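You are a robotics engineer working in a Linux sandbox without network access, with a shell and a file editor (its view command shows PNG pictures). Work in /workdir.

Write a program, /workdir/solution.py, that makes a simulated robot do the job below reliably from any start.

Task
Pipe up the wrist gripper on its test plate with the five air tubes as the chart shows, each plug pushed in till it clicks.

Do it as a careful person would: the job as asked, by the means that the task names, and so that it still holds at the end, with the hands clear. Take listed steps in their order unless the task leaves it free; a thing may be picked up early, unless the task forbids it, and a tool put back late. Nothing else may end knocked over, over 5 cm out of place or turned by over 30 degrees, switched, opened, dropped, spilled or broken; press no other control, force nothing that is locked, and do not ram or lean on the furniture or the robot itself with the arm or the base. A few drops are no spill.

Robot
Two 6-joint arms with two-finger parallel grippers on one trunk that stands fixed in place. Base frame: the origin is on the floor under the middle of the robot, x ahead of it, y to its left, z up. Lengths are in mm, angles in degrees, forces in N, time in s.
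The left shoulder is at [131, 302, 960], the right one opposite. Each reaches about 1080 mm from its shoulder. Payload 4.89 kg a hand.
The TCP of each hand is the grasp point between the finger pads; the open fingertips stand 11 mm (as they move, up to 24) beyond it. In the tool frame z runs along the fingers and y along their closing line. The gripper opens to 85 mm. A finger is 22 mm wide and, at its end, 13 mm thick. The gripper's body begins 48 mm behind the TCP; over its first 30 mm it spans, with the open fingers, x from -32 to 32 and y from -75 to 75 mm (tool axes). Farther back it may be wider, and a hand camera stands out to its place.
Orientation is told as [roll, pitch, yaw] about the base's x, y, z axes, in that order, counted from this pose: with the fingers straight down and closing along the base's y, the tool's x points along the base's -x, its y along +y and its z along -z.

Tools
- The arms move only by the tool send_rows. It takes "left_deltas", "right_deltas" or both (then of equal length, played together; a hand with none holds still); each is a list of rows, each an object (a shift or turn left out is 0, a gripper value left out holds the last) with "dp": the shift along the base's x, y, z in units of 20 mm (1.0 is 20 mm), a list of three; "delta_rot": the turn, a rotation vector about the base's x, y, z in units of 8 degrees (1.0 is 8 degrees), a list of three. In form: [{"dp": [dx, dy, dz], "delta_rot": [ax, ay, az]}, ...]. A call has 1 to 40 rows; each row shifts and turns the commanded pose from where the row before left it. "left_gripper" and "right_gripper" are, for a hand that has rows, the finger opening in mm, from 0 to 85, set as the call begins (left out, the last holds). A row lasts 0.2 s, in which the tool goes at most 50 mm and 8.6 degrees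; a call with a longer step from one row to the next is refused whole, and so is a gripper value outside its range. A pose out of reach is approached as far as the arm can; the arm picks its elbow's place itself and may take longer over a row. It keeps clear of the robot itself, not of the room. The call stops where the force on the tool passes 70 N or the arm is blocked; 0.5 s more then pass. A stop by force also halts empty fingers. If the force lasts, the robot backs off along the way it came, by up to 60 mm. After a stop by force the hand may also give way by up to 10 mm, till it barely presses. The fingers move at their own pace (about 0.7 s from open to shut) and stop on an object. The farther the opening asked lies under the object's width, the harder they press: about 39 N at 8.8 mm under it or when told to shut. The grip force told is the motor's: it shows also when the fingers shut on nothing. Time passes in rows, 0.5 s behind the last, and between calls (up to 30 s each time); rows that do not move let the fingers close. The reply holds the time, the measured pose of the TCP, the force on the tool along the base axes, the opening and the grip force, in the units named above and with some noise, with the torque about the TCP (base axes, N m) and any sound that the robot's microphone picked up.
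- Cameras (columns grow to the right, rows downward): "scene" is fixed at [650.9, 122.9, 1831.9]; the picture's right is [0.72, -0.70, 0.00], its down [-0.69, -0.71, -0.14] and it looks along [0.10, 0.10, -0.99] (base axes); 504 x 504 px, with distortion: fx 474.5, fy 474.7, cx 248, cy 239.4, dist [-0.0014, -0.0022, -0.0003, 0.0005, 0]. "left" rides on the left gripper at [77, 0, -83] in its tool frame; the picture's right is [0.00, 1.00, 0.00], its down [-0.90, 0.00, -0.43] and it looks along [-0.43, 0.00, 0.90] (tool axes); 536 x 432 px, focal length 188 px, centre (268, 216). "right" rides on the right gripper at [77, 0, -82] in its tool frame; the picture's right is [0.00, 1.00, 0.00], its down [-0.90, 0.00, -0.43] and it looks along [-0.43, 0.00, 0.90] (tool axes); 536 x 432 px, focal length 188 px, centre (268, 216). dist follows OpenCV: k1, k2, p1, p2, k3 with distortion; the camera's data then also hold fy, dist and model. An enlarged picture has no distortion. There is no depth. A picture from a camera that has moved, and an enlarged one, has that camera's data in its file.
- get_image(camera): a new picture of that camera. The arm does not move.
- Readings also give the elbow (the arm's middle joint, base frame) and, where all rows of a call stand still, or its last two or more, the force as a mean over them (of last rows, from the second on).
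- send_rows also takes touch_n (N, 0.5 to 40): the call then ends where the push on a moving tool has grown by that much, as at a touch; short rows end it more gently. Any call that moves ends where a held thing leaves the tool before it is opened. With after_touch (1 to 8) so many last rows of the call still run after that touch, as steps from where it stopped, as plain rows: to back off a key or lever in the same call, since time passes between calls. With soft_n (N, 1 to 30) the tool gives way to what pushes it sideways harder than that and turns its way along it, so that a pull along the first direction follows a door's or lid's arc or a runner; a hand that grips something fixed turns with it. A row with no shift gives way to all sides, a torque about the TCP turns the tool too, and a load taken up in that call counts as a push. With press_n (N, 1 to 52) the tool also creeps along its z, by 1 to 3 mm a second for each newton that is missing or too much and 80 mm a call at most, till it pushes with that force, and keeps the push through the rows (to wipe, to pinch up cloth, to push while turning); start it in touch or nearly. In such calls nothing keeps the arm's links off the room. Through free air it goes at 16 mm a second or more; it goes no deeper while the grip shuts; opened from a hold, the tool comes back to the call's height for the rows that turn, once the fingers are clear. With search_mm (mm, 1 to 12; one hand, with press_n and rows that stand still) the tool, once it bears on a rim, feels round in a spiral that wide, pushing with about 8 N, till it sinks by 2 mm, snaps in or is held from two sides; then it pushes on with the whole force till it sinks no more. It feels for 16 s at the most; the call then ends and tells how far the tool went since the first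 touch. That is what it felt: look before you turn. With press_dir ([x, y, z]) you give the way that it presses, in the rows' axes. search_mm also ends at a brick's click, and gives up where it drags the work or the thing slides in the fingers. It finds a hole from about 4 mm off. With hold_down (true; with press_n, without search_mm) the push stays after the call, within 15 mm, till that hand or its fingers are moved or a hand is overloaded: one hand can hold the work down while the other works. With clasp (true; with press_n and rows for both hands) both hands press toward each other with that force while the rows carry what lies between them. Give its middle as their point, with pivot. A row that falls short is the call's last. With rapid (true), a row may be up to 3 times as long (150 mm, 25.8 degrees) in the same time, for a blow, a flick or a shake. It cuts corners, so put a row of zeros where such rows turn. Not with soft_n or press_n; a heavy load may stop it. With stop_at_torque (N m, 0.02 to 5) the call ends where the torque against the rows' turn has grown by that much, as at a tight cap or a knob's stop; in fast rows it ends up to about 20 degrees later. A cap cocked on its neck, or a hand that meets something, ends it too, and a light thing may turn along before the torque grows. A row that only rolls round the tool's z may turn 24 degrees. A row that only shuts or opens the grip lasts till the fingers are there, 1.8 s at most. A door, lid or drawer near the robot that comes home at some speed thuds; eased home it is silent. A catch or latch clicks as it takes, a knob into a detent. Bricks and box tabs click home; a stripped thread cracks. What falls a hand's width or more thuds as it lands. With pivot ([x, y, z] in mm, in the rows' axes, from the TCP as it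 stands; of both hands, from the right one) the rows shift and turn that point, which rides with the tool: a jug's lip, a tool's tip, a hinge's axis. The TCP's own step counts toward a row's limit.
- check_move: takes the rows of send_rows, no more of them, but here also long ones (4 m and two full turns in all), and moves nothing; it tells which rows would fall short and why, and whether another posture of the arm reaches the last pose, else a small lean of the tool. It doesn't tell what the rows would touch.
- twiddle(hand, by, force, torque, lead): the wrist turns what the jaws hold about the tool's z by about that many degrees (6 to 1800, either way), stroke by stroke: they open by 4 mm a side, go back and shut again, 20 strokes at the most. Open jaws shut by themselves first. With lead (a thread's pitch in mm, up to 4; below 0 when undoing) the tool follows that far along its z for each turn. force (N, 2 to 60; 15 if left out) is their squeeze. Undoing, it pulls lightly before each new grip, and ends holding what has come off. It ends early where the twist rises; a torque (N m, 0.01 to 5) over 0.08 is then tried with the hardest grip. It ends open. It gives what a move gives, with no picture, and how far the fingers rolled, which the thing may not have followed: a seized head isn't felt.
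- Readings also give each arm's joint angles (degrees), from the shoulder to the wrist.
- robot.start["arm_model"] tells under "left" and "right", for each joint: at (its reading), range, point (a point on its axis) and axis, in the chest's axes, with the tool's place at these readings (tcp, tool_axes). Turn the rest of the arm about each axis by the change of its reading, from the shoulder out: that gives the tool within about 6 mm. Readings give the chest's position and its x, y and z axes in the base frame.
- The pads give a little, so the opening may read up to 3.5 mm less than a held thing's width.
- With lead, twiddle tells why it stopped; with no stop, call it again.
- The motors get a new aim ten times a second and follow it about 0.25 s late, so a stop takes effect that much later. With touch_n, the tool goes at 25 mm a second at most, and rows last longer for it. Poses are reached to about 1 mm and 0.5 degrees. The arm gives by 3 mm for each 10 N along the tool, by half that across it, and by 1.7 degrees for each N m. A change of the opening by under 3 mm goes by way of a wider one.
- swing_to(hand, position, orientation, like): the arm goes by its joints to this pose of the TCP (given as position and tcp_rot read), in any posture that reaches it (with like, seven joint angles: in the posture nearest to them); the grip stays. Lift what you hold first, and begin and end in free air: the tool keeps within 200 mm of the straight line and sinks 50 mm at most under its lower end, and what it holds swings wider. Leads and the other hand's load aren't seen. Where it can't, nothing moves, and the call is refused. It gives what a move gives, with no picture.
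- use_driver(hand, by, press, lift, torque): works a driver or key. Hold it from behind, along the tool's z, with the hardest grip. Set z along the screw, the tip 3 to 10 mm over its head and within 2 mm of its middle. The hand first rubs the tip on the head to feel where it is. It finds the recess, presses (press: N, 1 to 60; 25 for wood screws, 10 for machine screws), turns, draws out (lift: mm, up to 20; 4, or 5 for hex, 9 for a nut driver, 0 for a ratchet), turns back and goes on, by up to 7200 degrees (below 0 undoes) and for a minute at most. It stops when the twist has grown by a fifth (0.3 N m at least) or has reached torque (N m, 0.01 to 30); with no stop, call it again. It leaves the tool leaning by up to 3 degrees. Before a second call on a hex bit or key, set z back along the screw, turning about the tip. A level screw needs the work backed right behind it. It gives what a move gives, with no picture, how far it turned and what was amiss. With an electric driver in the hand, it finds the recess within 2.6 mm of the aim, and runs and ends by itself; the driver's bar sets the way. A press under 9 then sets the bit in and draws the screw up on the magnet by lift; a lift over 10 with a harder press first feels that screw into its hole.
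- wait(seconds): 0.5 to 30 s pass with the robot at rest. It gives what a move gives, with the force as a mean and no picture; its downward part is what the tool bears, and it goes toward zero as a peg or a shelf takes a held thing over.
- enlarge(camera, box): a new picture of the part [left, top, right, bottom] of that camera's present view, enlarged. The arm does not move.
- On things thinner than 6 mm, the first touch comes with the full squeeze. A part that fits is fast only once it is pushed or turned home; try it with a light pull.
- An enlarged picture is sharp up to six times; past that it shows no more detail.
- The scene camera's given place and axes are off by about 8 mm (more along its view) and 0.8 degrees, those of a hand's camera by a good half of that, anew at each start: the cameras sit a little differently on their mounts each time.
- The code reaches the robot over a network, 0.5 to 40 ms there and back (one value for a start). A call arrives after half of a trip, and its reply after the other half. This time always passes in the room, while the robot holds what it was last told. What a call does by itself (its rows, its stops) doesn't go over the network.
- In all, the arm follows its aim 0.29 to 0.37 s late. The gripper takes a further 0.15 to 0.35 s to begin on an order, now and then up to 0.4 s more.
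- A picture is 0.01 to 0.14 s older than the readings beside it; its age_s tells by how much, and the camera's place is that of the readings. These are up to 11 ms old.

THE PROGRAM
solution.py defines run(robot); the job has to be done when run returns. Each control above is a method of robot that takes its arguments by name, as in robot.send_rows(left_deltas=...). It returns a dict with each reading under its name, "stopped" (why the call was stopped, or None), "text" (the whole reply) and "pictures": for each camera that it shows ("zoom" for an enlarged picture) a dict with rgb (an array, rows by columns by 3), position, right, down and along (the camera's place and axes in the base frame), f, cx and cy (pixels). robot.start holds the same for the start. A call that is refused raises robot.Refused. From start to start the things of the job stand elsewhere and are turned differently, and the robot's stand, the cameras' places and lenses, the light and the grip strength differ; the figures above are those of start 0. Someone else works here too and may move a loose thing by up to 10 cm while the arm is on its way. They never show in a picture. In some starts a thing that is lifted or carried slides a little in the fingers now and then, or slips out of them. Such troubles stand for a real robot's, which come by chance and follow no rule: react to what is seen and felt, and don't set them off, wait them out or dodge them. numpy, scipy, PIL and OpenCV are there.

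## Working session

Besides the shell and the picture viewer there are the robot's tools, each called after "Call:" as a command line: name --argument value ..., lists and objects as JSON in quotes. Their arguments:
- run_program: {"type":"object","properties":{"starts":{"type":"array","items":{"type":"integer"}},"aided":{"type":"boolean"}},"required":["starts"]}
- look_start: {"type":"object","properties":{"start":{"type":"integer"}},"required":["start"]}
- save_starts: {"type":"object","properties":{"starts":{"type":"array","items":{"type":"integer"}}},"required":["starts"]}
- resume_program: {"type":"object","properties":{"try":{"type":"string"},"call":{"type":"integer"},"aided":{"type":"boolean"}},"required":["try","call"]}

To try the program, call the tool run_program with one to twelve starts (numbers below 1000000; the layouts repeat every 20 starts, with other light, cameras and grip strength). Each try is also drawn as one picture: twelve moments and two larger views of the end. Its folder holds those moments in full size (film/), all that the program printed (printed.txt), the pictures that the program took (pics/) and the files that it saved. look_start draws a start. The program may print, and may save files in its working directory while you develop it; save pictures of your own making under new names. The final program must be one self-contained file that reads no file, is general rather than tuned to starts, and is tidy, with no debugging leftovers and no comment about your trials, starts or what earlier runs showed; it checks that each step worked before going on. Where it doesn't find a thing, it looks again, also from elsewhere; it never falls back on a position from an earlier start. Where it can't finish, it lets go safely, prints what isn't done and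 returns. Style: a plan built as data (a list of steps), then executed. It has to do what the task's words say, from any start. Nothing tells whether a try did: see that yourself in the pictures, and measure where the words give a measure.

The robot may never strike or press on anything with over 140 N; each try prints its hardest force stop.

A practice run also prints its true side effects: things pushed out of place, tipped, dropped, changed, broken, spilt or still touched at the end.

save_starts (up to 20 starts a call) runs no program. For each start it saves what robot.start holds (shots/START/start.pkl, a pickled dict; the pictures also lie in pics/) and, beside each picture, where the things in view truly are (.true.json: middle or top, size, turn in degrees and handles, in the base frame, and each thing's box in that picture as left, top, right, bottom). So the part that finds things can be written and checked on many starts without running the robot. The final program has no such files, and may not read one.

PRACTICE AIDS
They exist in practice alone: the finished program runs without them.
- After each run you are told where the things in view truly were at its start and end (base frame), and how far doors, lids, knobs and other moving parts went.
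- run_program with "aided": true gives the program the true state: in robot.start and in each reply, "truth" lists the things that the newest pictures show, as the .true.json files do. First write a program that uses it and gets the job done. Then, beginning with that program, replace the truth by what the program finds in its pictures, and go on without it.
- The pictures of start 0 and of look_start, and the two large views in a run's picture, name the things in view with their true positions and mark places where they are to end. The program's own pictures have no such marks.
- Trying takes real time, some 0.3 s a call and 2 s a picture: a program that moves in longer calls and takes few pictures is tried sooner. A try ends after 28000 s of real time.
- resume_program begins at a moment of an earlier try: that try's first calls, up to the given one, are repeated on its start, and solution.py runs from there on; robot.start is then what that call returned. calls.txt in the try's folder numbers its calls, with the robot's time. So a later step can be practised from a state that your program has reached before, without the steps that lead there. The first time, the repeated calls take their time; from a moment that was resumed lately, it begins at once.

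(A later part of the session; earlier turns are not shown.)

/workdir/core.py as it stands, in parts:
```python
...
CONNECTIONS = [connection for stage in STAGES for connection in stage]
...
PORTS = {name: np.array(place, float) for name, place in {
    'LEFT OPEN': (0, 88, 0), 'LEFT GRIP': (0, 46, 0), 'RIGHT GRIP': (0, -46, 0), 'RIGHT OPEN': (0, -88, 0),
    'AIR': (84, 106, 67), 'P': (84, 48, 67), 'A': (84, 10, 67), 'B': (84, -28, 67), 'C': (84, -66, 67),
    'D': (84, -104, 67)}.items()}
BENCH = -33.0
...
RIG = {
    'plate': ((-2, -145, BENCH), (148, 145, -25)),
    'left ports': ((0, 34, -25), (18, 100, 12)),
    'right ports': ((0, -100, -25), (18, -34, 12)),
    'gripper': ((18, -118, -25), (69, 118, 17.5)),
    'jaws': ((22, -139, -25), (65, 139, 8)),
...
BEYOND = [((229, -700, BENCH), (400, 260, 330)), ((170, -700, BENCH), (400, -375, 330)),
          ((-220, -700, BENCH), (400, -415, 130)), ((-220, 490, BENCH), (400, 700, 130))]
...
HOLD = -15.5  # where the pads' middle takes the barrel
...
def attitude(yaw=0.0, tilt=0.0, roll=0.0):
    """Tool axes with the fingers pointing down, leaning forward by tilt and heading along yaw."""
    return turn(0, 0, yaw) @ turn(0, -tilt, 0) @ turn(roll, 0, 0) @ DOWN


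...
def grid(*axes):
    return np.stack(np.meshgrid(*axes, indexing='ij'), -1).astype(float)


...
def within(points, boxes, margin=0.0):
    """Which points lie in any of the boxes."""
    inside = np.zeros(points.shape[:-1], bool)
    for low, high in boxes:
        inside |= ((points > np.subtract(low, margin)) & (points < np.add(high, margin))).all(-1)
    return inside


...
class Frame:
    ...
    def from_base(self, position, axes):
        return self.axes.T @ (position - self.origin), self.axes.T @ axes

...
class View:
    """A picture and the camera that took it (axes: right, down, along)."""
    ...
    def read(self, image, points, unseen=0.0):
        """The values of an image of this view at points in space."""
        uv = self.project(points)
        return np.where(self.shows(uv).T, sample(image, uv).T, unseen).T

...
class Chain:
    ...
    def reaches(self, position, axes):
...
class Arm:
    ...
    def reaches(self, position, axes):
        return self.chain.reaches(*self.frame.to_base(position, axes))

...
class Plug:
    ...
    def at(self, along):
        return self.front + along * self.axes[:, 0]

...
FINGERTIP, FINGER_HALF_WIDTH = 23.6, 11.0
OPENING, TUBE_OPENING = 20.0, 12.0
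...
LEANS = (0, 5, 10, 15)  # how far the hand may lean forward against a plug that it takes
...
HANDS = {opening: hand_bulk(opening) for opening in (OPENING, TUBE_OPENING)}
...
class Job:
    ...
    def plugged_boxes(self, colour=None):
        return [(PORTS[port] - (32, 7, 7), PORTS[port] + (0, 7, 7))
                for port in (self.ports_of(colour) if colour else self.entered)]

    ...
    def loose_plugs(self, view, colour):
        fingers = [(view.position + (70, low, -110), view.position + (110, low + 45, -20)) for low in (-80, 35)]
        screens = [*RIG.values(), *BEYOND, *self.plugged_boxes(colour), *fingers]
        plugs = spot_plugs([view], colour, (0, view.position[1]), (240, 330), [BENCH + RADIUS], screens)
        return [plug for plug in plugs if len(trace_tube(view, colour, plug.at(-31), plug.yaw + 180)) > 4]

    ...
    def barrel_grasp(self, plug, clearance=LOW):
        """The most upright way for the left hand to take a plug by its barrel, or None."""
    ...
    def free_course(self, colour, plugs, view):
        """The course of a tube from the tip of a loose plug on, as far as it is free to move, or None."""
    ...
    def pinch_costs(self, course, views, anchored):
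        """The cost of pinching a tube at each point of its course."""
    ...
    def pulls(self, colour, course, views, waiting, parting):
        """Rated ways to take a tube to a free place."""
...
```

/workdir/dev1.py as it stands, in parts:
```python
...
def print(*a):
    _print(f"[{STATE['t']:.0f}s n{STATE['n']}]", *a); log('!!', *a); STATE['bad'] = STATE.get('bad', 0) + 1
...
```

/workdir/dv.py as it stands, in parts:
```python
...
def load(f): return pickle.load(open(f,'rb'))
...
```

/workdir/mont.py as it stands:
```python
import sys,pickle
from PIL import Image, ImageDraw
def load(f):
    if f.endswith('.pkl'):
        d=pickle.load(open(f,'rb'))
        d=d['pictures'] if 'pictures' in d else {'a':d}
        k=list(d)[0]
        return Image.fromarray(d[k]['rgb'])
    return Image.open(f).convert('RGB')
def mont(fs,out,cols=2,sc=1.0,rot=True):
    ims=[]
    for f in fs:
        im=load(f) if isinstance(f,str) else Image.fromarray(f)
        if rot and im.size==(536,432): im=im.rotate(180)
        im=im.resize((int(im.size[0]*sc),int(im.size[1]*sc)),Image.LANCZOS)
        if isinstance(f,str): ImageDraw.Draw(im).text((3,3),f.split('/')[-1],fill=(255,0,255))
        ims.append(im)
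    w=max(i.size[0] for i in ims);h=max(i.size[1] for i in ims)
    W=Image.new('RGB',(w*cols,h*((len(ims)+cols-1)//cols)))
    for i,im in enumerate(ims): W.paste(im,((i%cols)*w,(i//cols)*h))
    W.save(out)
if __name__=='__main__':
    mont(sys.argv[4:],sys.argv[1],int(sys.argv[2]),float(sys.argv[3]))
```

View /workdir/v/a.png

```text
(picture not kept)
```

```bash
cd /workdir && sed -n 1,140p solution.py
```

```text
"""Pipes up the wrist gripper on its test plate with five air tubes.

Lengths are in mm, angles in degrees, forces in N. All planning is done in the rig's frame, which is
measured at the outset: its origin lies between the mouths of the gripper's ports, x points into the
ports, y to the left and z up.
"""
from dataclasses import dataclass, replace

import cv2
import numpy as np
from numpy.lib.stride_tricks import sliding_window_view
from scipy.optimize import least_squares
from scipy.spatial.distance import cdist
from scipy.spatial.transform import Rotation

# The piping chart, in stages of connections (tube, port). A tube arches from the manifold over the gripper's ports,
# so those that it will cover come first. No loose end is left lying where the next tubes are drawn across.
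STAGES = [
    [('yellow', 'RIGHT OPEN'), ('red', 'RIGHT GRIP'), ('yellow', 'B')],
    [('green', 'LEFT GRIP'), ('green', 'C')],
    [('black', 'LEFT OPEN'), ('black', 'D')],
    [('red', 'A')],
    [('blue', 'AIR'), ('blue', 'P')],
]
CONNECTIONS = [connection for stage in STAGES for connection in stage]

# Each step names a method of Job and gives its arguments.
PLAN = [
    ('locate_rig',),
    ('calibrate_right',),
    ('make_room', CONNECTIONS[0][0]),
    *[('plug_in', stage) for stage in STAGES],
    ('make_good', CONNECTIONS),
]

TUBE_LENGTHS = {'blue': 280, 'red': 450, 'yellow': 450, 'green': 450, 'black': 450}
COLOURS = list(TUBE_LENGTHS)

# The rig's build: the mouths of its ports, and its solid parts as boxes (lowest and highest corner).
PORTS = {name: np.array(place, float) for name, place in {
    'LEFT OPEN': (0, 88, 0), 'LEFT GRIP': (0, 46, 0), 'RIGHT GRIP': (0, -46, 0), 'RIGHT OPEN': (0, -88, 0),
    'AIR': (84, 106, 67), 'P': (84, 48, 67), 'A': (84, 10, 67), 'B': (84, -28, 67), 'C': (84, -66, 67),
    'D': (84, -104, 67)}.items()}
BENCH = -33.0
BENCH_HEIGHT = 750.0  # a usual bench's, only to aim the first look
RIG = {
    'plate': ((-2, -145, BENCH), (148, 145, -25)),
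    'left ports': ((0, 34, -25), (18, 100, 12)),
    'right ports': ((0, -100, -25), (18, -34, 12)),
    'gripper': ((18, -118, -25), (69, 118, 17.5)),
    'jaws': ((22, -139, -25), (65, 139, 8)),
    'flange': ((23, -20, -25), (64, 20, 20)),
    'manifold ports': ((84, -116, -25), (102, 118, 79)),
    'manifold': ((102, -123, -25), (143, 127, 83)),
    'valves': ((143, -100, -25), (170, 10, 83)),
}
# The hands keep to the clear part of the bench around the rig; the charts and other fixtures stand beyond it.
BEYOND = [((229, -700, BENCH), (400, 260, 330)), ((170, -700, BENCH), (400, -375, 330)),
          ((-220, -700, BENCH), (400, -415, 130)), ((-220, 490, BENCH), (400, 700, 130))]
WORK_AREA = ((-185, -330, BENCH - 5), (150, 440, 100))
HANDY_AREA = ((-130, -300, BENCH - 5), (120, 420, 0))
LANE = ((-150, -128, BENCH - 5), (0, 128, 100))  # in front of the rig, where the tubes will hang
ON_RIG = ((0, -150, -10), (100, 150, 100))
CLEAR_HEIGHT = 135.0

# A plug as circles (place along its axis from the barrel's front, radius).
BARREL = ((0, 6.5), (-0.5, 7), (-25, 7), (-29.7, 4))
STEM = ((0, 3), (13.5, 3), (14, 2.5))
RADIUS, STEM_LENGTH, TUBE_RADIUS = 7.0, 14.0, 2.0
HOLD = -15.5  # where the pads' middle takes the barrel
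PACE = 8.0  # between the points of a tube's course
PLUG_POINTS = 5  # so many of them a plug takes up
TUBE_FRICTION, PLUG_FRICTION = 1e-5, 3e-5  # on the bench, for each 16 mm, over the bending stiffness
# Hues against the bench's own colour, as log(red / green) + j log(blue / green).
HUES = {'blue': -0.63 + 0.13j, 'red': 0.98 - 0.1j, 'yellow': 0.15 - 0.8j, 'green': -0.63 - 0.49j, 'steel': 0.1 - 0.1j}

DOWN = np.diag([-1.0, 1.0, -1.0])
X, Y, Z = np.eye(3)


class Trouble(Exception):
    """A step did not work out."""


def turn(*vector):
    return Rotation.from_rotvec(np.radians(vector)).as_matrix()


def turn_vector(matrix):
    return np.degrees(Rotation.from_matrix(matrix).as_rotvec())


def attitude(yaw=0.0, tilt=0.0, roll=0.0):
    """Tool axes with the fingers pointing down, leaning forward by tilt and heading along yaw."""
    return turn(0, 0, yaw) @ turn(0, -tilt, 0) @ turn(roll, 0, 0) @ DOWN


def unit(vector):
    return vector / np.linalg.norm(vector, axis=-1, keepdims=True)


def heading(yaw):
    return np.stack([np.cos(np.radians(yaw)), np.sin(np.radians(yaw)), np.zeros_like(yaw)], -1)


def bearing(vector):
    return np.degrees(np.arctan2(vector[..., 1], vector[..., 0]))


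def wrap(angle, period=360):
    return (angle + period / 2) % period - period / 2


def grid(*axes):
    return np.stack(np.meshgrid(*axes, indexing='ij'), -1).astype(float)


def sample(image, uv):
    """Interpolates an image at pixel positions; what lies outside of it reads as its border."""
    uv = np.asarray(uv, np.float32)
    count = uv.size // 2
    rows = np.resize(uv, (count // 1024 + 1, 1024, 2))
    values = cv2.remap(image, rows, None, cv2.INTER_LINEAR, borderMode=cv2.BORDER_REPLICATE)
    return values.reshape((-1,) + image.shape[2:])[:count].reshape(uv.shape[:-1] + image.shape[2:])


def ramp(value, low, high):
    return np.clip((value - low) / (high - low), 0, 1)


def within(points, boxes, margin=0.0):
    """Which points lie in any of the boxes."""
    inside = np.zeros(points.shape[:-1], bool)
    for low, high in boxes:
        inside |= ((points > np.subtract(low, margin)) & (points < np.add(high, margin))).all(-1)
    return inside


def other_colours(colour):
    return [other for other in COLOURS if other != colour]
```

```bash
cd /workdir && cat pt.py; cat mk.sh; cat ed.py; sed -n 140,400p solution.py
```

```text
import os;os.environ['OMP_NUM_THREADS']='1';os.environ['OPENBLAS_NUM_THREADS']='1'
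from dv import *
import re
class R: start=pickle.load(open(glob.glob('shots/11/start.pkl')[0],'rb'))
ims=[]
for run in sorted(glob.glob('runs/049*')):
    L=open(run+'/log.txt').read().split('\n')
    for k,l in enumerate(L):
        if 'PART' not in l: continue
        n=int(L[k+1].split()[0]);d=load(f'{run}/{n:03d}_course.pkl')
        j=Job(R);j.frame.origin,j.frame.axes,j.left.mount,j.right.mount,*_=load(run+'/calib.pkl');j.arms.append(j.right);j.entered=d['entered']
        views=[V(v) for v in d['views']];course=d['courses'][0]
        pulls=sorted(j.pulls(d['colour'],course,views,True,True),key=lambda p:p.cost)
        p,g=j.choose_pull(pulls,'red')
        v=views[0];y=200;im=topview(v,yr=(y-240,y+240),xr=(-230,170),res=1.6,tag=run[-8:]+(' %.0f'%p.cost if p else ' none'))
        px=lambda p:(int((y+240-p[1])/1.6),int((170-p[0])/1.6))
        if p:
            cv2.circle(im,px(p.point),3,(255,0,255));cv2.line(im,px(p.goal),px(p.plug.front),(255,255,255),2)
        ims.append(im)
mont(ims,'v/a.png',5,1,rot=False)
cd /workdir; cat src/[a-e]_*.py > core.py; cat core.py $1 > solution.py; python3 -c "import solution"
class F:
    def __init__(s,path): s.path=path; s.s=open(path).read()
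    def rep(s,old,new):
        assert s.s.count(old)==1,(s.s.count(old),old); s.s=s.s.replace(old,new); s.save()
    def between(s,a,b,new):
        i=s.s.index(a);j=s.s.index(b,i);s.s=s.s[:i]+new+s.s[j:]; s.save()
    def add(s,t): s.s=s.s.rstrip('\n')+'\n\n\n'+t.strip('\n')+'\n\n\n'; s.save()
    def save(s): open(s.path,'w').write(s.s)
A,B,C,D,E,DEV=[F(p) for p in ('src/a_head.py','src/b_arm.py','src/c_rig.py','src/d_plug.py','src/e_job.py','dev1.py')]
    return [other for other in COLOURS if other != colour]


class Frame:
    """The rig's frame within the robot's base frame."""

    def __init__(self):
        self.origin, self.axes = np.zeros(3), np.eye(3)

    def shift(self, offset, yaw):
        self.origin, self.axes = self.origin + self.axes @ offset, self.axes @ turn(0, 0, yaw)

    def from_base(self, position, axes):
        return self.axes.T @ (position - self.origin), self.axes.T @ axes

    def to_base(self, position, axes):
        return self.origin + self.axes @ position, self.axes @ axes


class View:
    """A picture and the camera that took it (axes: right, down, along)."""

    def __init__(self, picture, position, axes, bench_colour=None):
        self.rgb, self.bench_colour = picture['rgb'].astype(np.float32), bench_colour
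        self.f, self.centre = picture['f'], np.array([picture['cx'], picture['cy']])
        self.position, self.axes, self.maps = position, axes, {}

    def project(self, points):
        local = (np.asarray(points) - self.position) @ self.axes
        return self.centre + self.f * local[..., :2] / np.maximum(local[..., 2:], 1.0)

    def onto(self, point, height):
        """Where the line of sight through a point meets a level plane."""
        ray = point - self.position
        return self.position + ray * (height - self.position[2]) / ray[..., 2:]

    def shows(self, uv):
        return ((uv >= 0) & (uv <= np.array(self.rgb.shape[1::-1]) - 1)).all(-1)

    def read(self, image, points, unseen=0.0):
        """The values of an image of this view at points in space."""
        uv = self.project(points)
        return np.where(self.shows(uv).T, sample(image, uv).T, unseen).T

    def likeness(self, colour):
        """How much each pixel looks like a tube of this colour, or like a plug's steel stem, from 0 to 1."""
        if colour not in self.maps:
            red, green, blue = np.log((cv2.GaussianBlur(self.rgb, (0, 0), 0.6) + 8) / (self.bench_colour + 8)).T
            hue, light = red - green + 1j * (blue - green), np.max([red, green, blue], 0)
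            if colour == 'black':  # it is a little warmer than the shadows on the bench
                dark = light + 3 * (blue - red)
                thin = cv2.morphologyEx(dark, cv2.MORPH_BLACKHAT, np.ones((9, 9)))  # blur makes thin things paler
                thin *= 0.5 + 0.6 * ramp(cv2.dilate(np.abs(hue), np.ones((5, 5))), 0.45, 0.25)  # not a tube's shadow
                like = ramp(light, -0.25, -0.55) * ramp(dark - thin, -0.8, -1.2) * ramp(np.abs(hue), 0.45, 0.3)
                gloss = ramp(blue - red, -0.06, -0.12) * ramp(np.abs(hue), 0.45, 0.3)  # a streak along the barrel
                like = np.maximum(like, gloss * cv2.morphologyEx(like, cv2.MORPH_CLOSE, np.ones((13, 13))))
            elif colour == 'steel':
                like = ramp(light, -1.0, -0.6) * ramp(np.abs(hue - HUES[colour]), 0.3, 0.15)
            else:
                hue = hue / HUES[colour]
                like = ramp(hue.real, 0.25, 0.65) * ramp(np.abs(np.angle(hue, deg=True)), 26, 16)
            self.maps[colour] = np.ascontiguousarray(like.T, np.float32)
        return self.maps[colour]

    def hidden(self, points, boxes, margin):
        """Which points lie in or behind any of the boxes."""
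        rays = points - self.position + 1e-9
        behind = np.zeros(points.shape[:-1], bool)
        for low, high in boxes:
            near, far = ((np.add(side, pad) - self.position) / rays for side, pad in ((low, -margin), (high, margin)))
            behind |= np.minimum(near, far).max(-1) < np.minimum(np.maximum(near, far).min(-1), 1)
        return behind


class Chain:
    """An arm's kinematics, to tell which poses it reaches."""

    def __init__(self, model, chest):
        joints = [i for i, axis in enumerate(model['axis']) if any(axis)]
        self.rest, self.limits, self.axes, points = (
            np.array(model[key], float)[joints] for key in ('at', 'range', 'axis', 'point'))
        self.points, self.tcp, self.tool = points + chest, model['tcp'] + chest, np.array(model['tool_axes']).T
        self.limits[2, 0] = 15  # the elbow stays bent

    def forward(self, angles):
        axes, shift, points, directions = np.eye(3), np.zeros(3), [], []
        turns = Rotation.from_rotvec(self.axes * np.radians(angles - self.rest)[:, None]).as_matrix()
        for joint, point, axis in zip(turns, self.points, self.axes):
            points.append(axes @ point + shift)
            directions.append(axes @ axis)
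            shift, axes = shift + axes @ (point - joint @ point), axes @ joint
        return axes @ self.tcp + shift, axes @ self.tool, np.array(points), np.array(directions)

    def reaches(self, position, axes):
        angles = self.rest
        for _ in range(30):
            tcp, tool, points, directions = self.forward(angles)
            error = np.r_[position - tcp, 300 * np.radians(turn_vector(axes @ tool.T))]
            if np.linalg.norm(error) < 1:
                return True
            jacobian = np.r_[np.cross(directions, tcp - points).T, 300 * directions.T]
            step = np.degrees(jacobian.T @ np.linalg.solve(jacobian @ jacobian.T + 100 * np.eye(6), error))
            angles = np.clip(angles + step * min(1, 20 / np.abs(step).max()), *self.limits.T)
        return False


class Arm:
    """One arm with its gripper and camera, commanded in the rig's frame."""

    CAMERA_PLACE = np.array([77.0, 0.0, -82.5])
    CAMERA_AXES = turn(0, -25.5, 0) @ turn(0, 0, 90)

    def __init__(self, robot, name, frame):
        self.robot, self.name, self.frame, self.reply = robot, name, frame, robot.start
        self.chest = np.array(robot.start['chest position'], float)
        self.chain = Chain(robot.start['arm_model'][name], self.chest)
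        self.lens = robot.start['pictures'][name]
        self.mount = np.zeros(6)  # how the camera sits off its nominal place: a shift and a turn
        self.commanded = self.measured
        self.bench_colour = None
        self.clicks = self.pops = 0

    @property
    def measured(self):
        angles = self.reply[self.name + '_tcp_rot']
        return (np.array(self.reply[self.name + '_position'], float),
                Rotation.from_euler('xyz', angles, degrees=True).as_matrix() @ DOWN)

    @property
    def pose(self):
        return self.frame.from_base(*self.measured)

    @property
    def aim(self):
        return self.frame.from_base(*self.commanded)

    @property
    def width(self):
        return self.reply[self.name + '_gripper_width']

    @property
    def force(self):
        return self.frame.axes.T @ self.reply[self.name + '_ft_force']

    def reaches(self, position, axes):
        return self.chain.reaches(*self.frame.to_base(position, axes))

    def wrist_turn(self, position, axes):
        """How far a pose (base frame) has the hand turned against the arm's own heading."""
        return wrap(bearing(axes[:, 1]) - 90 - bearing(position - self.chain.points[0]))

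    def move(self, position, axes=None, step=45.0, rest=0, grip=None, **options):
        """Goes straight to a pose, by step mm a row, and tells whether the move ran to its end."""
        goal = self.frame.to_base(np.asarray(position, float), self.aim[1] if axes is None else axes)
        swing = self.wrist_turn(*goal) - self.wrist_turn(*self.commanded)
        if abs(swing) > 160:  # the shorter way round might take the wrist against its stop
            for _ in range(2):
                self.move(self.aim[0], turn(0, 0, swing / 3) @ self.aim[1])
        shift, twist = goal[0] - self.commanded[0], turn_vector(goal[1] @ self.commanded[1].T)
        count = int(max(np.linalg.norm(shift) / step, np.linalg.norm(twist) / 8)) + 1
        rows = [{'dp': list(shift / count / 20), 'delta_rot': list(twist / count / 8)}] * count + [{}] * rest
        if grip is not None:
            options[self.name + '_gripper'] = grip
        for first in range(0, len(rows), 40):
            self.reply = self.robot.send_rows(**{self.name + '_deltas': rows[first:first + 40]}, **options)
            text = self.reply['text']
            sounds = ' '.join(line for line in text.splitlines() if 'heard' in line)
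            self.clicks += 'snap' in sounds or 'click' in sounds
            self.pops += 'pop' in sounds
            if self.reply['stopped'] or 'out of reach' in text or 'search_mm' in options:
                self.commanded = self.measured
                return False
        self.commanded = goal
        return True

    def nudge(self, offset, **options):
        return self.move(self.aim[0] + offset, **options)

    def settle_at(self, position, tolerance):
        """Corrects the small error that a move leaves."""
        for _ in range(4):
            error = position - self.pose[0]
            if (np.abs(error) < tolerance).all():
                return
            self.nudge(error, rest=1)
        if np.linalg.norm(position - self.pose[0]) > 2:
            raise Trouble(f'the {self.name} hand did not get to its place')

    def grip(self, opening):
        self.nudge(np.zeros(3), grip=opening, rest=4)
        return self.width

    def camera(self, position, axes, mount=None):
        mount = self.mount if mount is None else mount
        return position + axes @ (self.CAMERA_PLACE + mount[:3]), axes @ turn(*mount[3:]) @ self.CAMERA_AXES

    def look(self, target, zoom):
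        """An enlarged picture around a point."""
        size = np.array(self.lens['rgb'].shape[1::-1])
        middle = View(self.lens, *self.camera(*self.pose)).project(target)
        corner = np.clip(middle - size / zoom / 2, 0, size - size / zoom)
        box = [round(float(value)) for value in (*corner, *(corner + size / zoom))]
        picture = self.robot.enlarge(camera=self.name, box=box)['pictures']['zoom']
        view = View(picture, *self.camera(*self.pose), self.bench_colour)
        view.hand = self.measured
        return view

    def travel(self, position, axes, **options):
        """Goes to a pose by way of a height that is clear of the rig and its tubes."""
        here = self.aim[0]
        if np.linalg.norm((position - here)[:2]) > 1 and min(here[2], position[2]) < CLEAR_HEIGHT:
            if here[2] < CLEAR_HEIGHT:
                self.move([*here[:2], CLEAR_HEIGHT])
            if position[2] < CLEAR_HEIGHT:
                self.move([*position[:2], CLEAR_HEIGHT], axes)
        return self.move(position, axes, **options)

    def park(self):
        side = 1 if self.name == 'left' else -1
        self.travel(*self.frame.from_base(self.chest + (480, 440 * side, 100), DOWN))


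# Spots on and before the rig (their x, y and z values), with their brightness and blueness against the bench.
LOOKS = [
    (np.linspace(24, 62, 4), np.r_[-105:-28:6j, 28:105:6j], 17, (0.3, -0.4)),
    ([4, 40, 75], [-138, 138], -25, (0.3, -0.4)),
    ([108, 122, 137], np.linspace(-115, 75, 12), 83, (-0.6, -0.35)),
    ([108, 116, 130, 137], np.linspace(90, 122, 5), 83, (-0.4, 1.3)),
    ([150, 160], [-90, -76, -15, 0], 80, (-0.9, -0.4)),
    ([-45, -25], np.linspace(-130, 130, 12), BENCH, (0, 0)),
]


def spot_rig(picture):
    """The rough place and heading of the rig (base frame), from the look of its top in a picture."""
    view = View(picture, picture['position'], np.array([picture[key] for key in ('right', 'down', 'along')]).T)
    tones = cv2.GaussianBlur(np.log(view.rgb + 8), (0, 0), 0.8)
    tones = np.dstack([tones[..., 1], 3 * (tones[..., 2] - tones[..., 0])])
    spots, expected = map(np.array, zip(*[(spot, tone) for xs, ys, z, tone in LOOKS
                                          for spot in grid(xs, ys, [z]).reshape(-1, 3)]))
    expected = np.float32(expected - expected.mean(0))
    pitch, best = 6, (0,)
    origins = grid(np.arange(400, 1300, pitch), np.arange(-700, 700, pitch), [BENCH_HEIGHT - BENCH])[:, :, 0]
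    layers = {z: cv2.GaussianBlur(sample(tones, view.project(origins + z * Z)), (0, 0), 1) for z in set(spots[:, 2])}
    for yaw in range(-39, 40, 3):
        offsets = np.round(spots @ turn(0, 0, yaw).T / pitch).astype(int)
        seen = np.array([np.roll(layers[z], -offset[:2], (0, 1)) for z, offset in zip(spots[:, 2], offsets)])
        seen -= seen.mean(0)
        spread = np.sqrt(np.einsum('nijc,nijc->ij', seen, seen) + 0.02 * len(spots))
        scores = np.einsum('nijc,nc->ij', seen, expected) / spread / np.linalg.norm(expected)
        if scores.max() > best[0]:
            best = scores.max(), origins.reshape(-1, 3)[scores.argmax()], yaw
    if best[0] < 0.8:
        raise Trouble('the picture does not show it')
    return best[1], turn(0, 0, best[2])


def ring_scores(view, centre, reach, pitch):
    """How much each point near centre, in the plane of the ports' mouths, looks like a bore in a blue ring."""
    offsets = np.arange(-7, 7.01, pitch)
    radius = np.hypot(offsets[None], offsets[:, None])
```

```bash
cd /workdir && cat dev1.py; GAP=4 YMIN=100 python3 ov.py 051/406:1-400
```

```text
# ---------------- development wrapper
import pickle, time
np.set_printoptions(precision=1, suppress=True, linewidth=200)
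FORCE = False
DROPS = 0
MISSES = 0
TUGS = 0
STOP_AT = 'LEFT OPEN'
MAXT, MAXBAD, GIVEUP = 800, 12, True
STATE = {'n': 0, 'truth': [], 't': 0}
_print = print
LOG = open('log.txt', 'w')
def log(*a): _print(*a, file=LOG, flush=True)
class Abort(BaseException): pass
def print(*a):
    _print(f"[{STATE['t']:.0f}s n{STATE['n']}]", *a); log('!!', *a); STATE['bad'] = STATE.get('bad', 0) + 1
def true_plugs(frame, colour, yaw=None):
    out = []
    for t in STATE['truth']:
        if t['name'] == colour + ' tube plug':
            y = t['yaw'] + 90 - turn_vector(frame.axes)[2]
            if yaw is not None and abs((y - yaw + 180) % 360 - 180) > 90: y += 180
            p = Plug(frame.axes.T @ (np.array(t['centre'], float) - frame.origin), (y + 180) % 360 - 180, t['tilt'] - 90)
            p.front = p.at(8); out.append(p)
    return out
def save(kind, **data):
    STATE['n'] += 1
    def pack(v):
        if isinstance(v, View): return dict(rgb=v.rgb.astype(np.uint8), f=v.f, cx=v.centre[0], cy=v.centre[1], position=v.position, axes=v.axes, bench=v.bench_colour)
        if isinstance(v, Plug): return dict(front=v.front, yaw=v.yaw, pitch=v.pitch)
        if isinstance(v, list): return [pack(x) for x in v]
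        return v
    job = STATE['job']
    data['truth'] = {c: pack(true_plugs(job.frame, c)) for c in COLOURS}
    data['entered'] = dict(job.entered)
    pickle.dump({k: pack(v) for k, v in data.items()}, open(f"{STATE['n']:03d}_{kind}.pkl", 'wb'))
    return STATE['n']
def fmt(p): return 'None' if p is None else f'({p.front[0]:.1f},{p.front[1]:.1f},{p.front[2]:.1f}) y{p.yaw:.0f} p{p.pitch:.1f}'
def short(ps): return ' '.join(f'({p.front[0]:.0f},{p.front[1]:.0f},{p.front[2]:.0f},y{p.yaw:.0f}' + (f',s{p.score:.2f})' if p.score else ')') for p in ps)
class Spy:
    def __init__(s, robot): s.r = robot; s.start = robot.start; s.Refused = robot.Refused; STATE['calls'] = 0
    def __getattr__(s, name):
        def call(**kw):
            rep = getattr(s.r, name)(**kw); STATE['calls'] += 1
            if 'truth' in rep and rep.get('pictures'): STATE['truth'] = rep['truth']
            if 't' in rep: STATE['t'] = rep['t']
            if rep.get('stopped'): log('      STOP', STATE['t'], 'call', STATE['calls'], rep['stopped'][:110])
            for line in rep['text'].split('\n'):
                if 'heard' in line and 'snap' not in line: log('      ', line)
            return rep
        return call
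def hook(cls, name):
    def deco(f):
        old = getattr(cls, name); setattr(cls, name, lambda *a, **k: f(old, *a, **k))
    return deco
def ghook(name):
    def deco(f):
        old = globals()[name]; globals()[name] = lambda *a, **k: f(old, *a, **k)
    return deco
@hook(Job, '__init__')
def _(old, s, robot): STATE['job'] = s; old(s, robot)
@hook(Job, 'calibrate_right')
def _(old, s):
    old(s); log('rig', s.frame.origin, turn_vector(s.frame.axes), 'mounts', s.left.mount, s.right.mount, s.left.bench_colour, s.right.bench_colour, 't', STATE['t'])
    pickle.dump((s.frame.origin, s.frame.axes, s.left.mount, s.right.mount, s.left.bench_colour, s.right.bench_colour), open('calib.pkl', 'wb'))
@hook(Job, 'connect')
def _(old, s, colour, port):
    STATE['colour'] = colour; log(colour, port, 't', STATE['t'], 'call', STATE['calls'])
    if STOP_AT and (port == STOP_AT or port == 'LEFT GRIP' and 'hooked' in STATE): s.loose_plugs(s.overlook(LOOKOUTS[0] - 100 * Y), 'red'); raise Abort
    try: old(s, colour, port)
    except Trouble as e:
        if 'could be taken' in str(e) and GIVEUP: print(colour, port, e); raise Abort
        raise
@hook(Job, 'loose_plugs')
def _(old, s, view, colour):
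    if STATE.get('quiet'): return old(s, view, colour)
    if STATE['t'] > MAXT or STATE.get('bad', 0) > MAXBAD: raise Abort
    est = old(s, view, colour); n = save('over', view=view, colour=colour, ests=est)
    tr = [p for p in true_plugs(s.frame, colour) if all(np.linalg.norm(p.front - PORTS[k]) > 20 for k in s.entered)]
    log('  ', n, 'over', short(est), '| true', short(tr))
    return est
@hook(Job, 'measure')
def _(old, s, views, plug, colour):
    est = old(s, views, plug, colour)
    tr = min(true_plugs(s.frame, colour, (est or plug).yaw), key=lambda p: np.linalg.norm(p.front - plug.front), default=None)
    n = save('close', views=views, colour=colour, plug=plug, est=est, true=tr)
    log('  ', n, 'close', fmt(est), '| true', fmt(tr), 'crowd %.3f' % clutter(views, est.at(HOLD), est.yaw, (-12, 13), (10, 28), np.min) if est else '')
    return est
@hook(Job, 'take')
def _(old, s, g, *a):
    try: old(s, g, *a)
    finally: log('      take', g.arm.name, 'lean', g.lean, 'at', g.position, 'err', g.arm.pose[0] - g.position, 'w', g.arm.width, 'slack %.1f' % g.slack)
@ghook('raise_course')
def _(old, course, views, colour):
    r = old(course, views, colour); n = save('course', views=views, colour=colour, courses=[r])
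    log('  ', n, 'course', colour, len(r), round(r[:, 2].max())); return r
@hook(Job, 'choose_pull')
def _(old, s, *a):
    p, g = old(s, *a)
    log('      pull', len(a[0]), p and f'{p.colour} {g.arm.name} cost {p.cost:.0f} {p.point} -> {p.goal[:2]} twist {p.twist:.0f} lift {p.lift} plug {short([p.plug])}'); return p, g
@hook(Job, 'covering_tubes')
def _(old, s, *a):
    r = old(s, *a)
    if r: log('      covering', list(r))
    return r
@hook(Job, 'courses_of')
def _(old, s, *a):
    STATE['quiet'] = True; r = old(s, *a); STATE['quiet'] = False
    return r
@hook(Job, 'drag')
def _(old, s, wanted, courses, *a, **k):
    if k: log('      PART', list(courses))
    elif wanted not in courses: log('      LANE', list(courses))
    return old(s, wanted, courses, *a, **k)
@hook(Job, 'hooked_tubes')
def _(old, s, *a):
    r = old(s, *a)
    if r: log('      HOOKED', list(r)); STATE['hooked'] = 1
    return r
@ghook('snagged_side')
def _(old, *a):
    r = old(*a)
    if r: log('      SNAG', r)
    elif FORCE and a[2] in ('green', 'black') and STATE['job'].mouth[2] == 0 and a[2] not in STATE.setdefault('forced', []):
        STATE['forced'].append(a[2]); log('      forced SNAG'); return -1
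    return r
@ghook('fit_tube')
def _(old, view, colour, point, yaw):
    r = old(view, colour, point, yaw)
    if point[0] == -18: return r
    n = save('tube', view=view, colour=colour, point=point, yaw=yaw); log('  ', n, 'tube', point, round(yaw), r); return r
@ghook('fit_held')
def _(old, held, view, colour):
    est, match = old(held, view, colour)
    job = STATE['job']; position, axes = job.left.pose; up = axes @ DOWN
    p = min(true_plugs(job.frame, colour), key=lambda p: np.linalg.norm(p.at(-8) - position - 18 * axes[:, 2]), default=None); tr = None
    if p is not None:
        tr = Plug(up.T @ (p.at(-8) - position), 0, p.pitch - np.degrees(np.arcsin(up[2, 0]))); tr.front = tr.at(8)
    n = save('held', view=view, colour=colour, held=held, true=tr, est=est, pose=job.left.pose, tag='', local=True)
    log('  ', n, 'held', fmt(held), '| est', fmt(est), '%.2f' % match, '| true', fmt(tr), 'w', job.left.width)
    return est, match
@hook(Arm, 'move')
def _(old, s, *a, **k):
    before = s.pose[0]; r = old(s, *a, **k)
    if k.get('step') in (1, 2) and k.get('rest') == 2: log('      push by %.1f to' % (s.pose[0] - before)[0], s.pose[0], 'F', s.force, 'clicks', s.clicks)
    if 'search_mm' in k: log('      search', s.pose[0], s.force, s.reply['text'].split(chr(10))[0][:200], '|', s.reply['stopped'])
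    if 'out of reach' in s.reply['text']: log('REACH', s.name, np.array(a[0]), s.pose[0])
    return r
@hook(Job, 'seat_gaps')
def _(old, s, ports):
    STATE['views'] = []; r = old(s, ports); n = save('seat', views=STATE['views'], colour='', ports=ports)
    log('  ', n, 'gaps', {k: None if v is None else round(float(v), 1) for k, v in r.items()}); return r
@hook(Arm, 'look')
def _(old, s, *a):
    v = old(s, *a); STATE.setdefault('views', []).append(v); del STATE['views'][:-2]; return v
@hook(Job, 'wide_pictures')
def _(old, s):
    skip = 2 if int(s.robot.start['right_position'][0]) % 3 == 0 else 0
    for i, p in enumerate(old(s)):
        if i >= skip:
            pickle.dump(p, open(f'wide{i}.pkl', 'wb')); log('wide', i); yield p
@hook(Job, 'bring')
def _(old, s, held, port):
    if 'plan' not in STATE:
        STATE['rng'] = rng = np.random.default_rng(int(abs(s.robot.start['left_position'][0] * 10 + s.robot.start['right_position'][1] * 1000)))
        STATE['plan'] = list(rng.choice(list(PORTS), DROPS, replace=False, p=np.array([1] * 4 + [2] * 6) / 16))
    if port in STATE['plan']:
        STATE['plan'].remove(port); STATE['drop'] = STATE['rng'].choice([1, 2, 3, 3, 3, 4, 5])
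    try: old(s, held, port)
    finally: STATE['drop'] = 0
@hook(Job, 'carry')
def _(old, s, position, *a, **k):
    if STATE.get('drop'):
        STATE['drop'] -= 1
        if not STATE['drop']:
            arm = s.left; arm.move(arm.aim[0] + STATE['rng'].uniform(0.2, 1) * (position - arm.aim[0]), step=15)
            log('      DROP at', arm.pose[0]); arm.grip(22); arm.grip(0)
    return old(s, position, *a, **k)
_hand_pose = Job.hand_pose
Job.hand_pose = staticmethod(lambda held, tip: _hand_pose(held, tip + STATE.get('bias', 0)))
@hook(Job, 'enter')
def _(old, s, held, colour, port):
    rng = STATE['rng']
    if 'misses' not in STATE: STATE['misses'] = list(rng.choice(list(PORTS), MISSES, replace=False))
    if port in STATE['misses']:
        STATE['misses'].remove(port)
        STATE['bias'] = np.array([(-3, 0, 3), (2.7, 0, -2.7), (0, 2.5, 1), (0, -2.5, -1)][rng.integers(4)], float); log('      BIAS', STATE['bias'])
    try: old(s, held, colour, port)
    finally: STATE['bias'] = 0
@hook(Job, 'plugs_on_rig')
def _(old, s, view, colour):
    r = old(s, view, colour); log('      STRAY', short(r)); return r
@hook(Job, 'attempt')
def _(old, s, what, action, *a):
    def traced(*a):
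        try: return action(*a)
        except Trouble: raise
        except Exception:
            import traceback; log('CRASH', traceback.format_exc()); raise
    return old(s, what, traced, *a)
@hook(Job, 'inspect')
def _(old, s):
    r = old(s)
    if TUGS and 'tugged' not in STATE:
        STATE['tugged'] = 1; r[str(STATE['rng'].choice(sorted(s.clicked)))] = 1.9
    return r
@hook(Job, 'press')
def _(old, s, port, gap):
    log('      PRESS', port, gap); return old(s, port, gap)
real_run = run
def run(robot):
    global FORCE
    t = time.time(); FORCE = FORCE and int(robot.start['left_position'][0]) % 3 == 0
    try: real_run(Spy(robot))
    except Abort: _print('ABORT')
    _print('clicked', len(STATE['job'].clicked), 'heard', STATE['job'].left.clicks, 'real', round(time.time() - t), 'cpu', round(time.process_time()))
19
```

View /workdir/v/a.png

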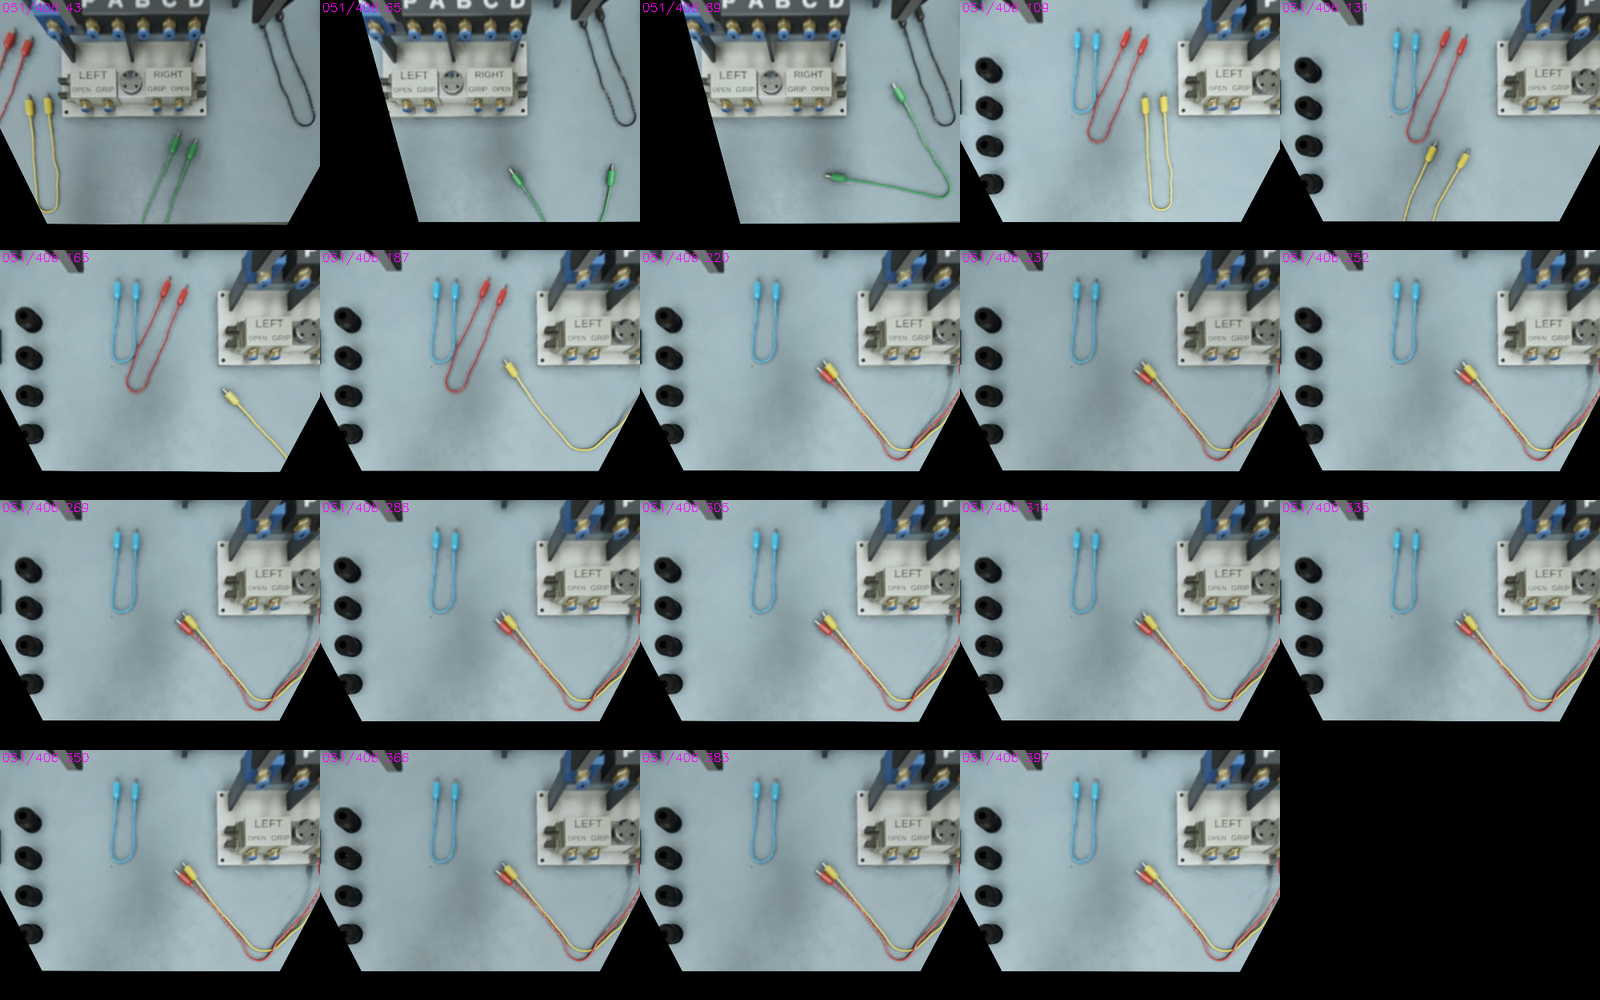

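```bash
cd /workdir && cat > bl.py <<'EOF'
import os;os.environ['OMP_NUM_THREADS']='1';os.environ['OPENBLAS_NUM_THREADS']='1'
from dv import *
import json
from PIL import Image
class R: start=pickle.load(open('shots/11/start.pkl','rb'))
def job(entered,origin=(815.6,180,773)):
    j=Job(R);j.frame.origin=np.array(origin,float);j.arms.append(j.right);j.entered=entered;return j
def pic(run,n,j):
    f=glob.glob(f'runs/{run}/pics/{n:03d}_zoom.json')[0];c=json.load(open(f));c['rgb']=np.array(Image.open(f[:-4]+'png').convert('RGB'))
    A=np.array([c[k] for k in('right','down','along')]).T
    v=View(c,*j.frame.from_base(np.array(c['position']),A));v.bench_colour=np.median(v.read(v.rgb,grid(np.arange(-100,100,20),np.arange(220,400,20),[BENCH]).reshape(-1,3),np.nan),0);return v
if __name__=='__main__':
    ent={p:c for c,p in CONNECTIONS[:-1]}
    j=job(ent);j.mouth=PORTS['P'];j.leans=[lean for lean in LEANS if j.left.reaches(j.mouth+(13,0,18),attitude(tilt=lean))];print(j.leans)
    v=pic('051_start411',555,j);print(v.position,v.bench_colour)
    pl=j.loose_plugs(v,'blue');print(pl)
    p=pl[0];print(j.barrel_grasp(p))
    for lean in LEANS:
        ax=attitude(p.yaw,lean);pos=p.at(HOLD)+(6-FINGERTIP)*ax[:,2];pts=pos+HANDS[OPENING]@ax.T
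        print(lean,[(k,within(pts,[b],3).sum()) for k,b in list(RIG.items())+list(enumerate(BEYOND))+list(enumerate(j.plugged_boxes())) if within(pts,[b],3).any()],j.left.reaches(pos+85*Z,ax))
    c=j.free_course('blue',pl[:1],v);print(c.round())
    print(j.pinch_costs(c,[v],True))
    P=j.pulls('blue',c,[v],False,False);print(len(P))
EOF
python3 bl.py; grep -n "origin\|rig " runs/050_start11/log.txt | head -3; GAP=4 YMIN=100 python3 ov.py 051/406:560-1451
```

```text
[0, 5, 10, 15]
[-129.1  264.7  320.6] [161.  182.8 191.6]
[Plug(front=array([121. , 175.2, -26. ]), yaw=15.0, pitch=0.0, score=np.float32(1.1523491))]
None
0 [('plate', np.int64(2)), ('manifold', np.int64(154))] True
5 [('plate', np.int64(3)), ('manifold ports', np.int64(25)), ('manifold', np.int64(159))] True
10 [('plate', np.int64(3)), ('manifold ports', np.int64(52)), ('manifold', np.int64(134))] True
15 [('plate', np.int64(3)), ('manifold ports', np.int64(82)), ('manifold', np.int64(99)), (8, np.int64(7))] True
[[134. 171. -31.]
 [126. 170. -31.]
 [118. 169. -31.]
 [110. 168. -31.]
 [102. 167. -31.]
 [ 94. 166. -31.]
 [ 86. 164. -31.]
 [ 78. 164. -31.]
 [ 70. 163. -31.]
 [ 62. 162. -31.]
 [ 54. 162. -31.]
 [ 47. 163. -31.]
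 [ 39. 164. -31.]
 [ 31. 165. -31.]
 [ 23. 166. -31.]
 [ 15. 167. -31.]
 [  7. 168. -31.]
 [ -1. 169. -31.]
 [ -9. 168. -31.]
 [-17. 166. -31.]
 [-23. 161. -31.]]
[inf inf inf inf inf inf inf inf inf inf inf inf inf inf inf inf inf 0.  inf 7.7 inf]
230
2:rig [815.9 179.5 772.9] [0. 0. 0.] mounts [ 1.2 -3.4  0.9 -0.5  0.1 -0.2] [-3.2  1.1 -1.8  0.2  0.3 -0. ] [173.8 187.8 190. ] [160.6 178.8 187. ] t 54.1
52
```

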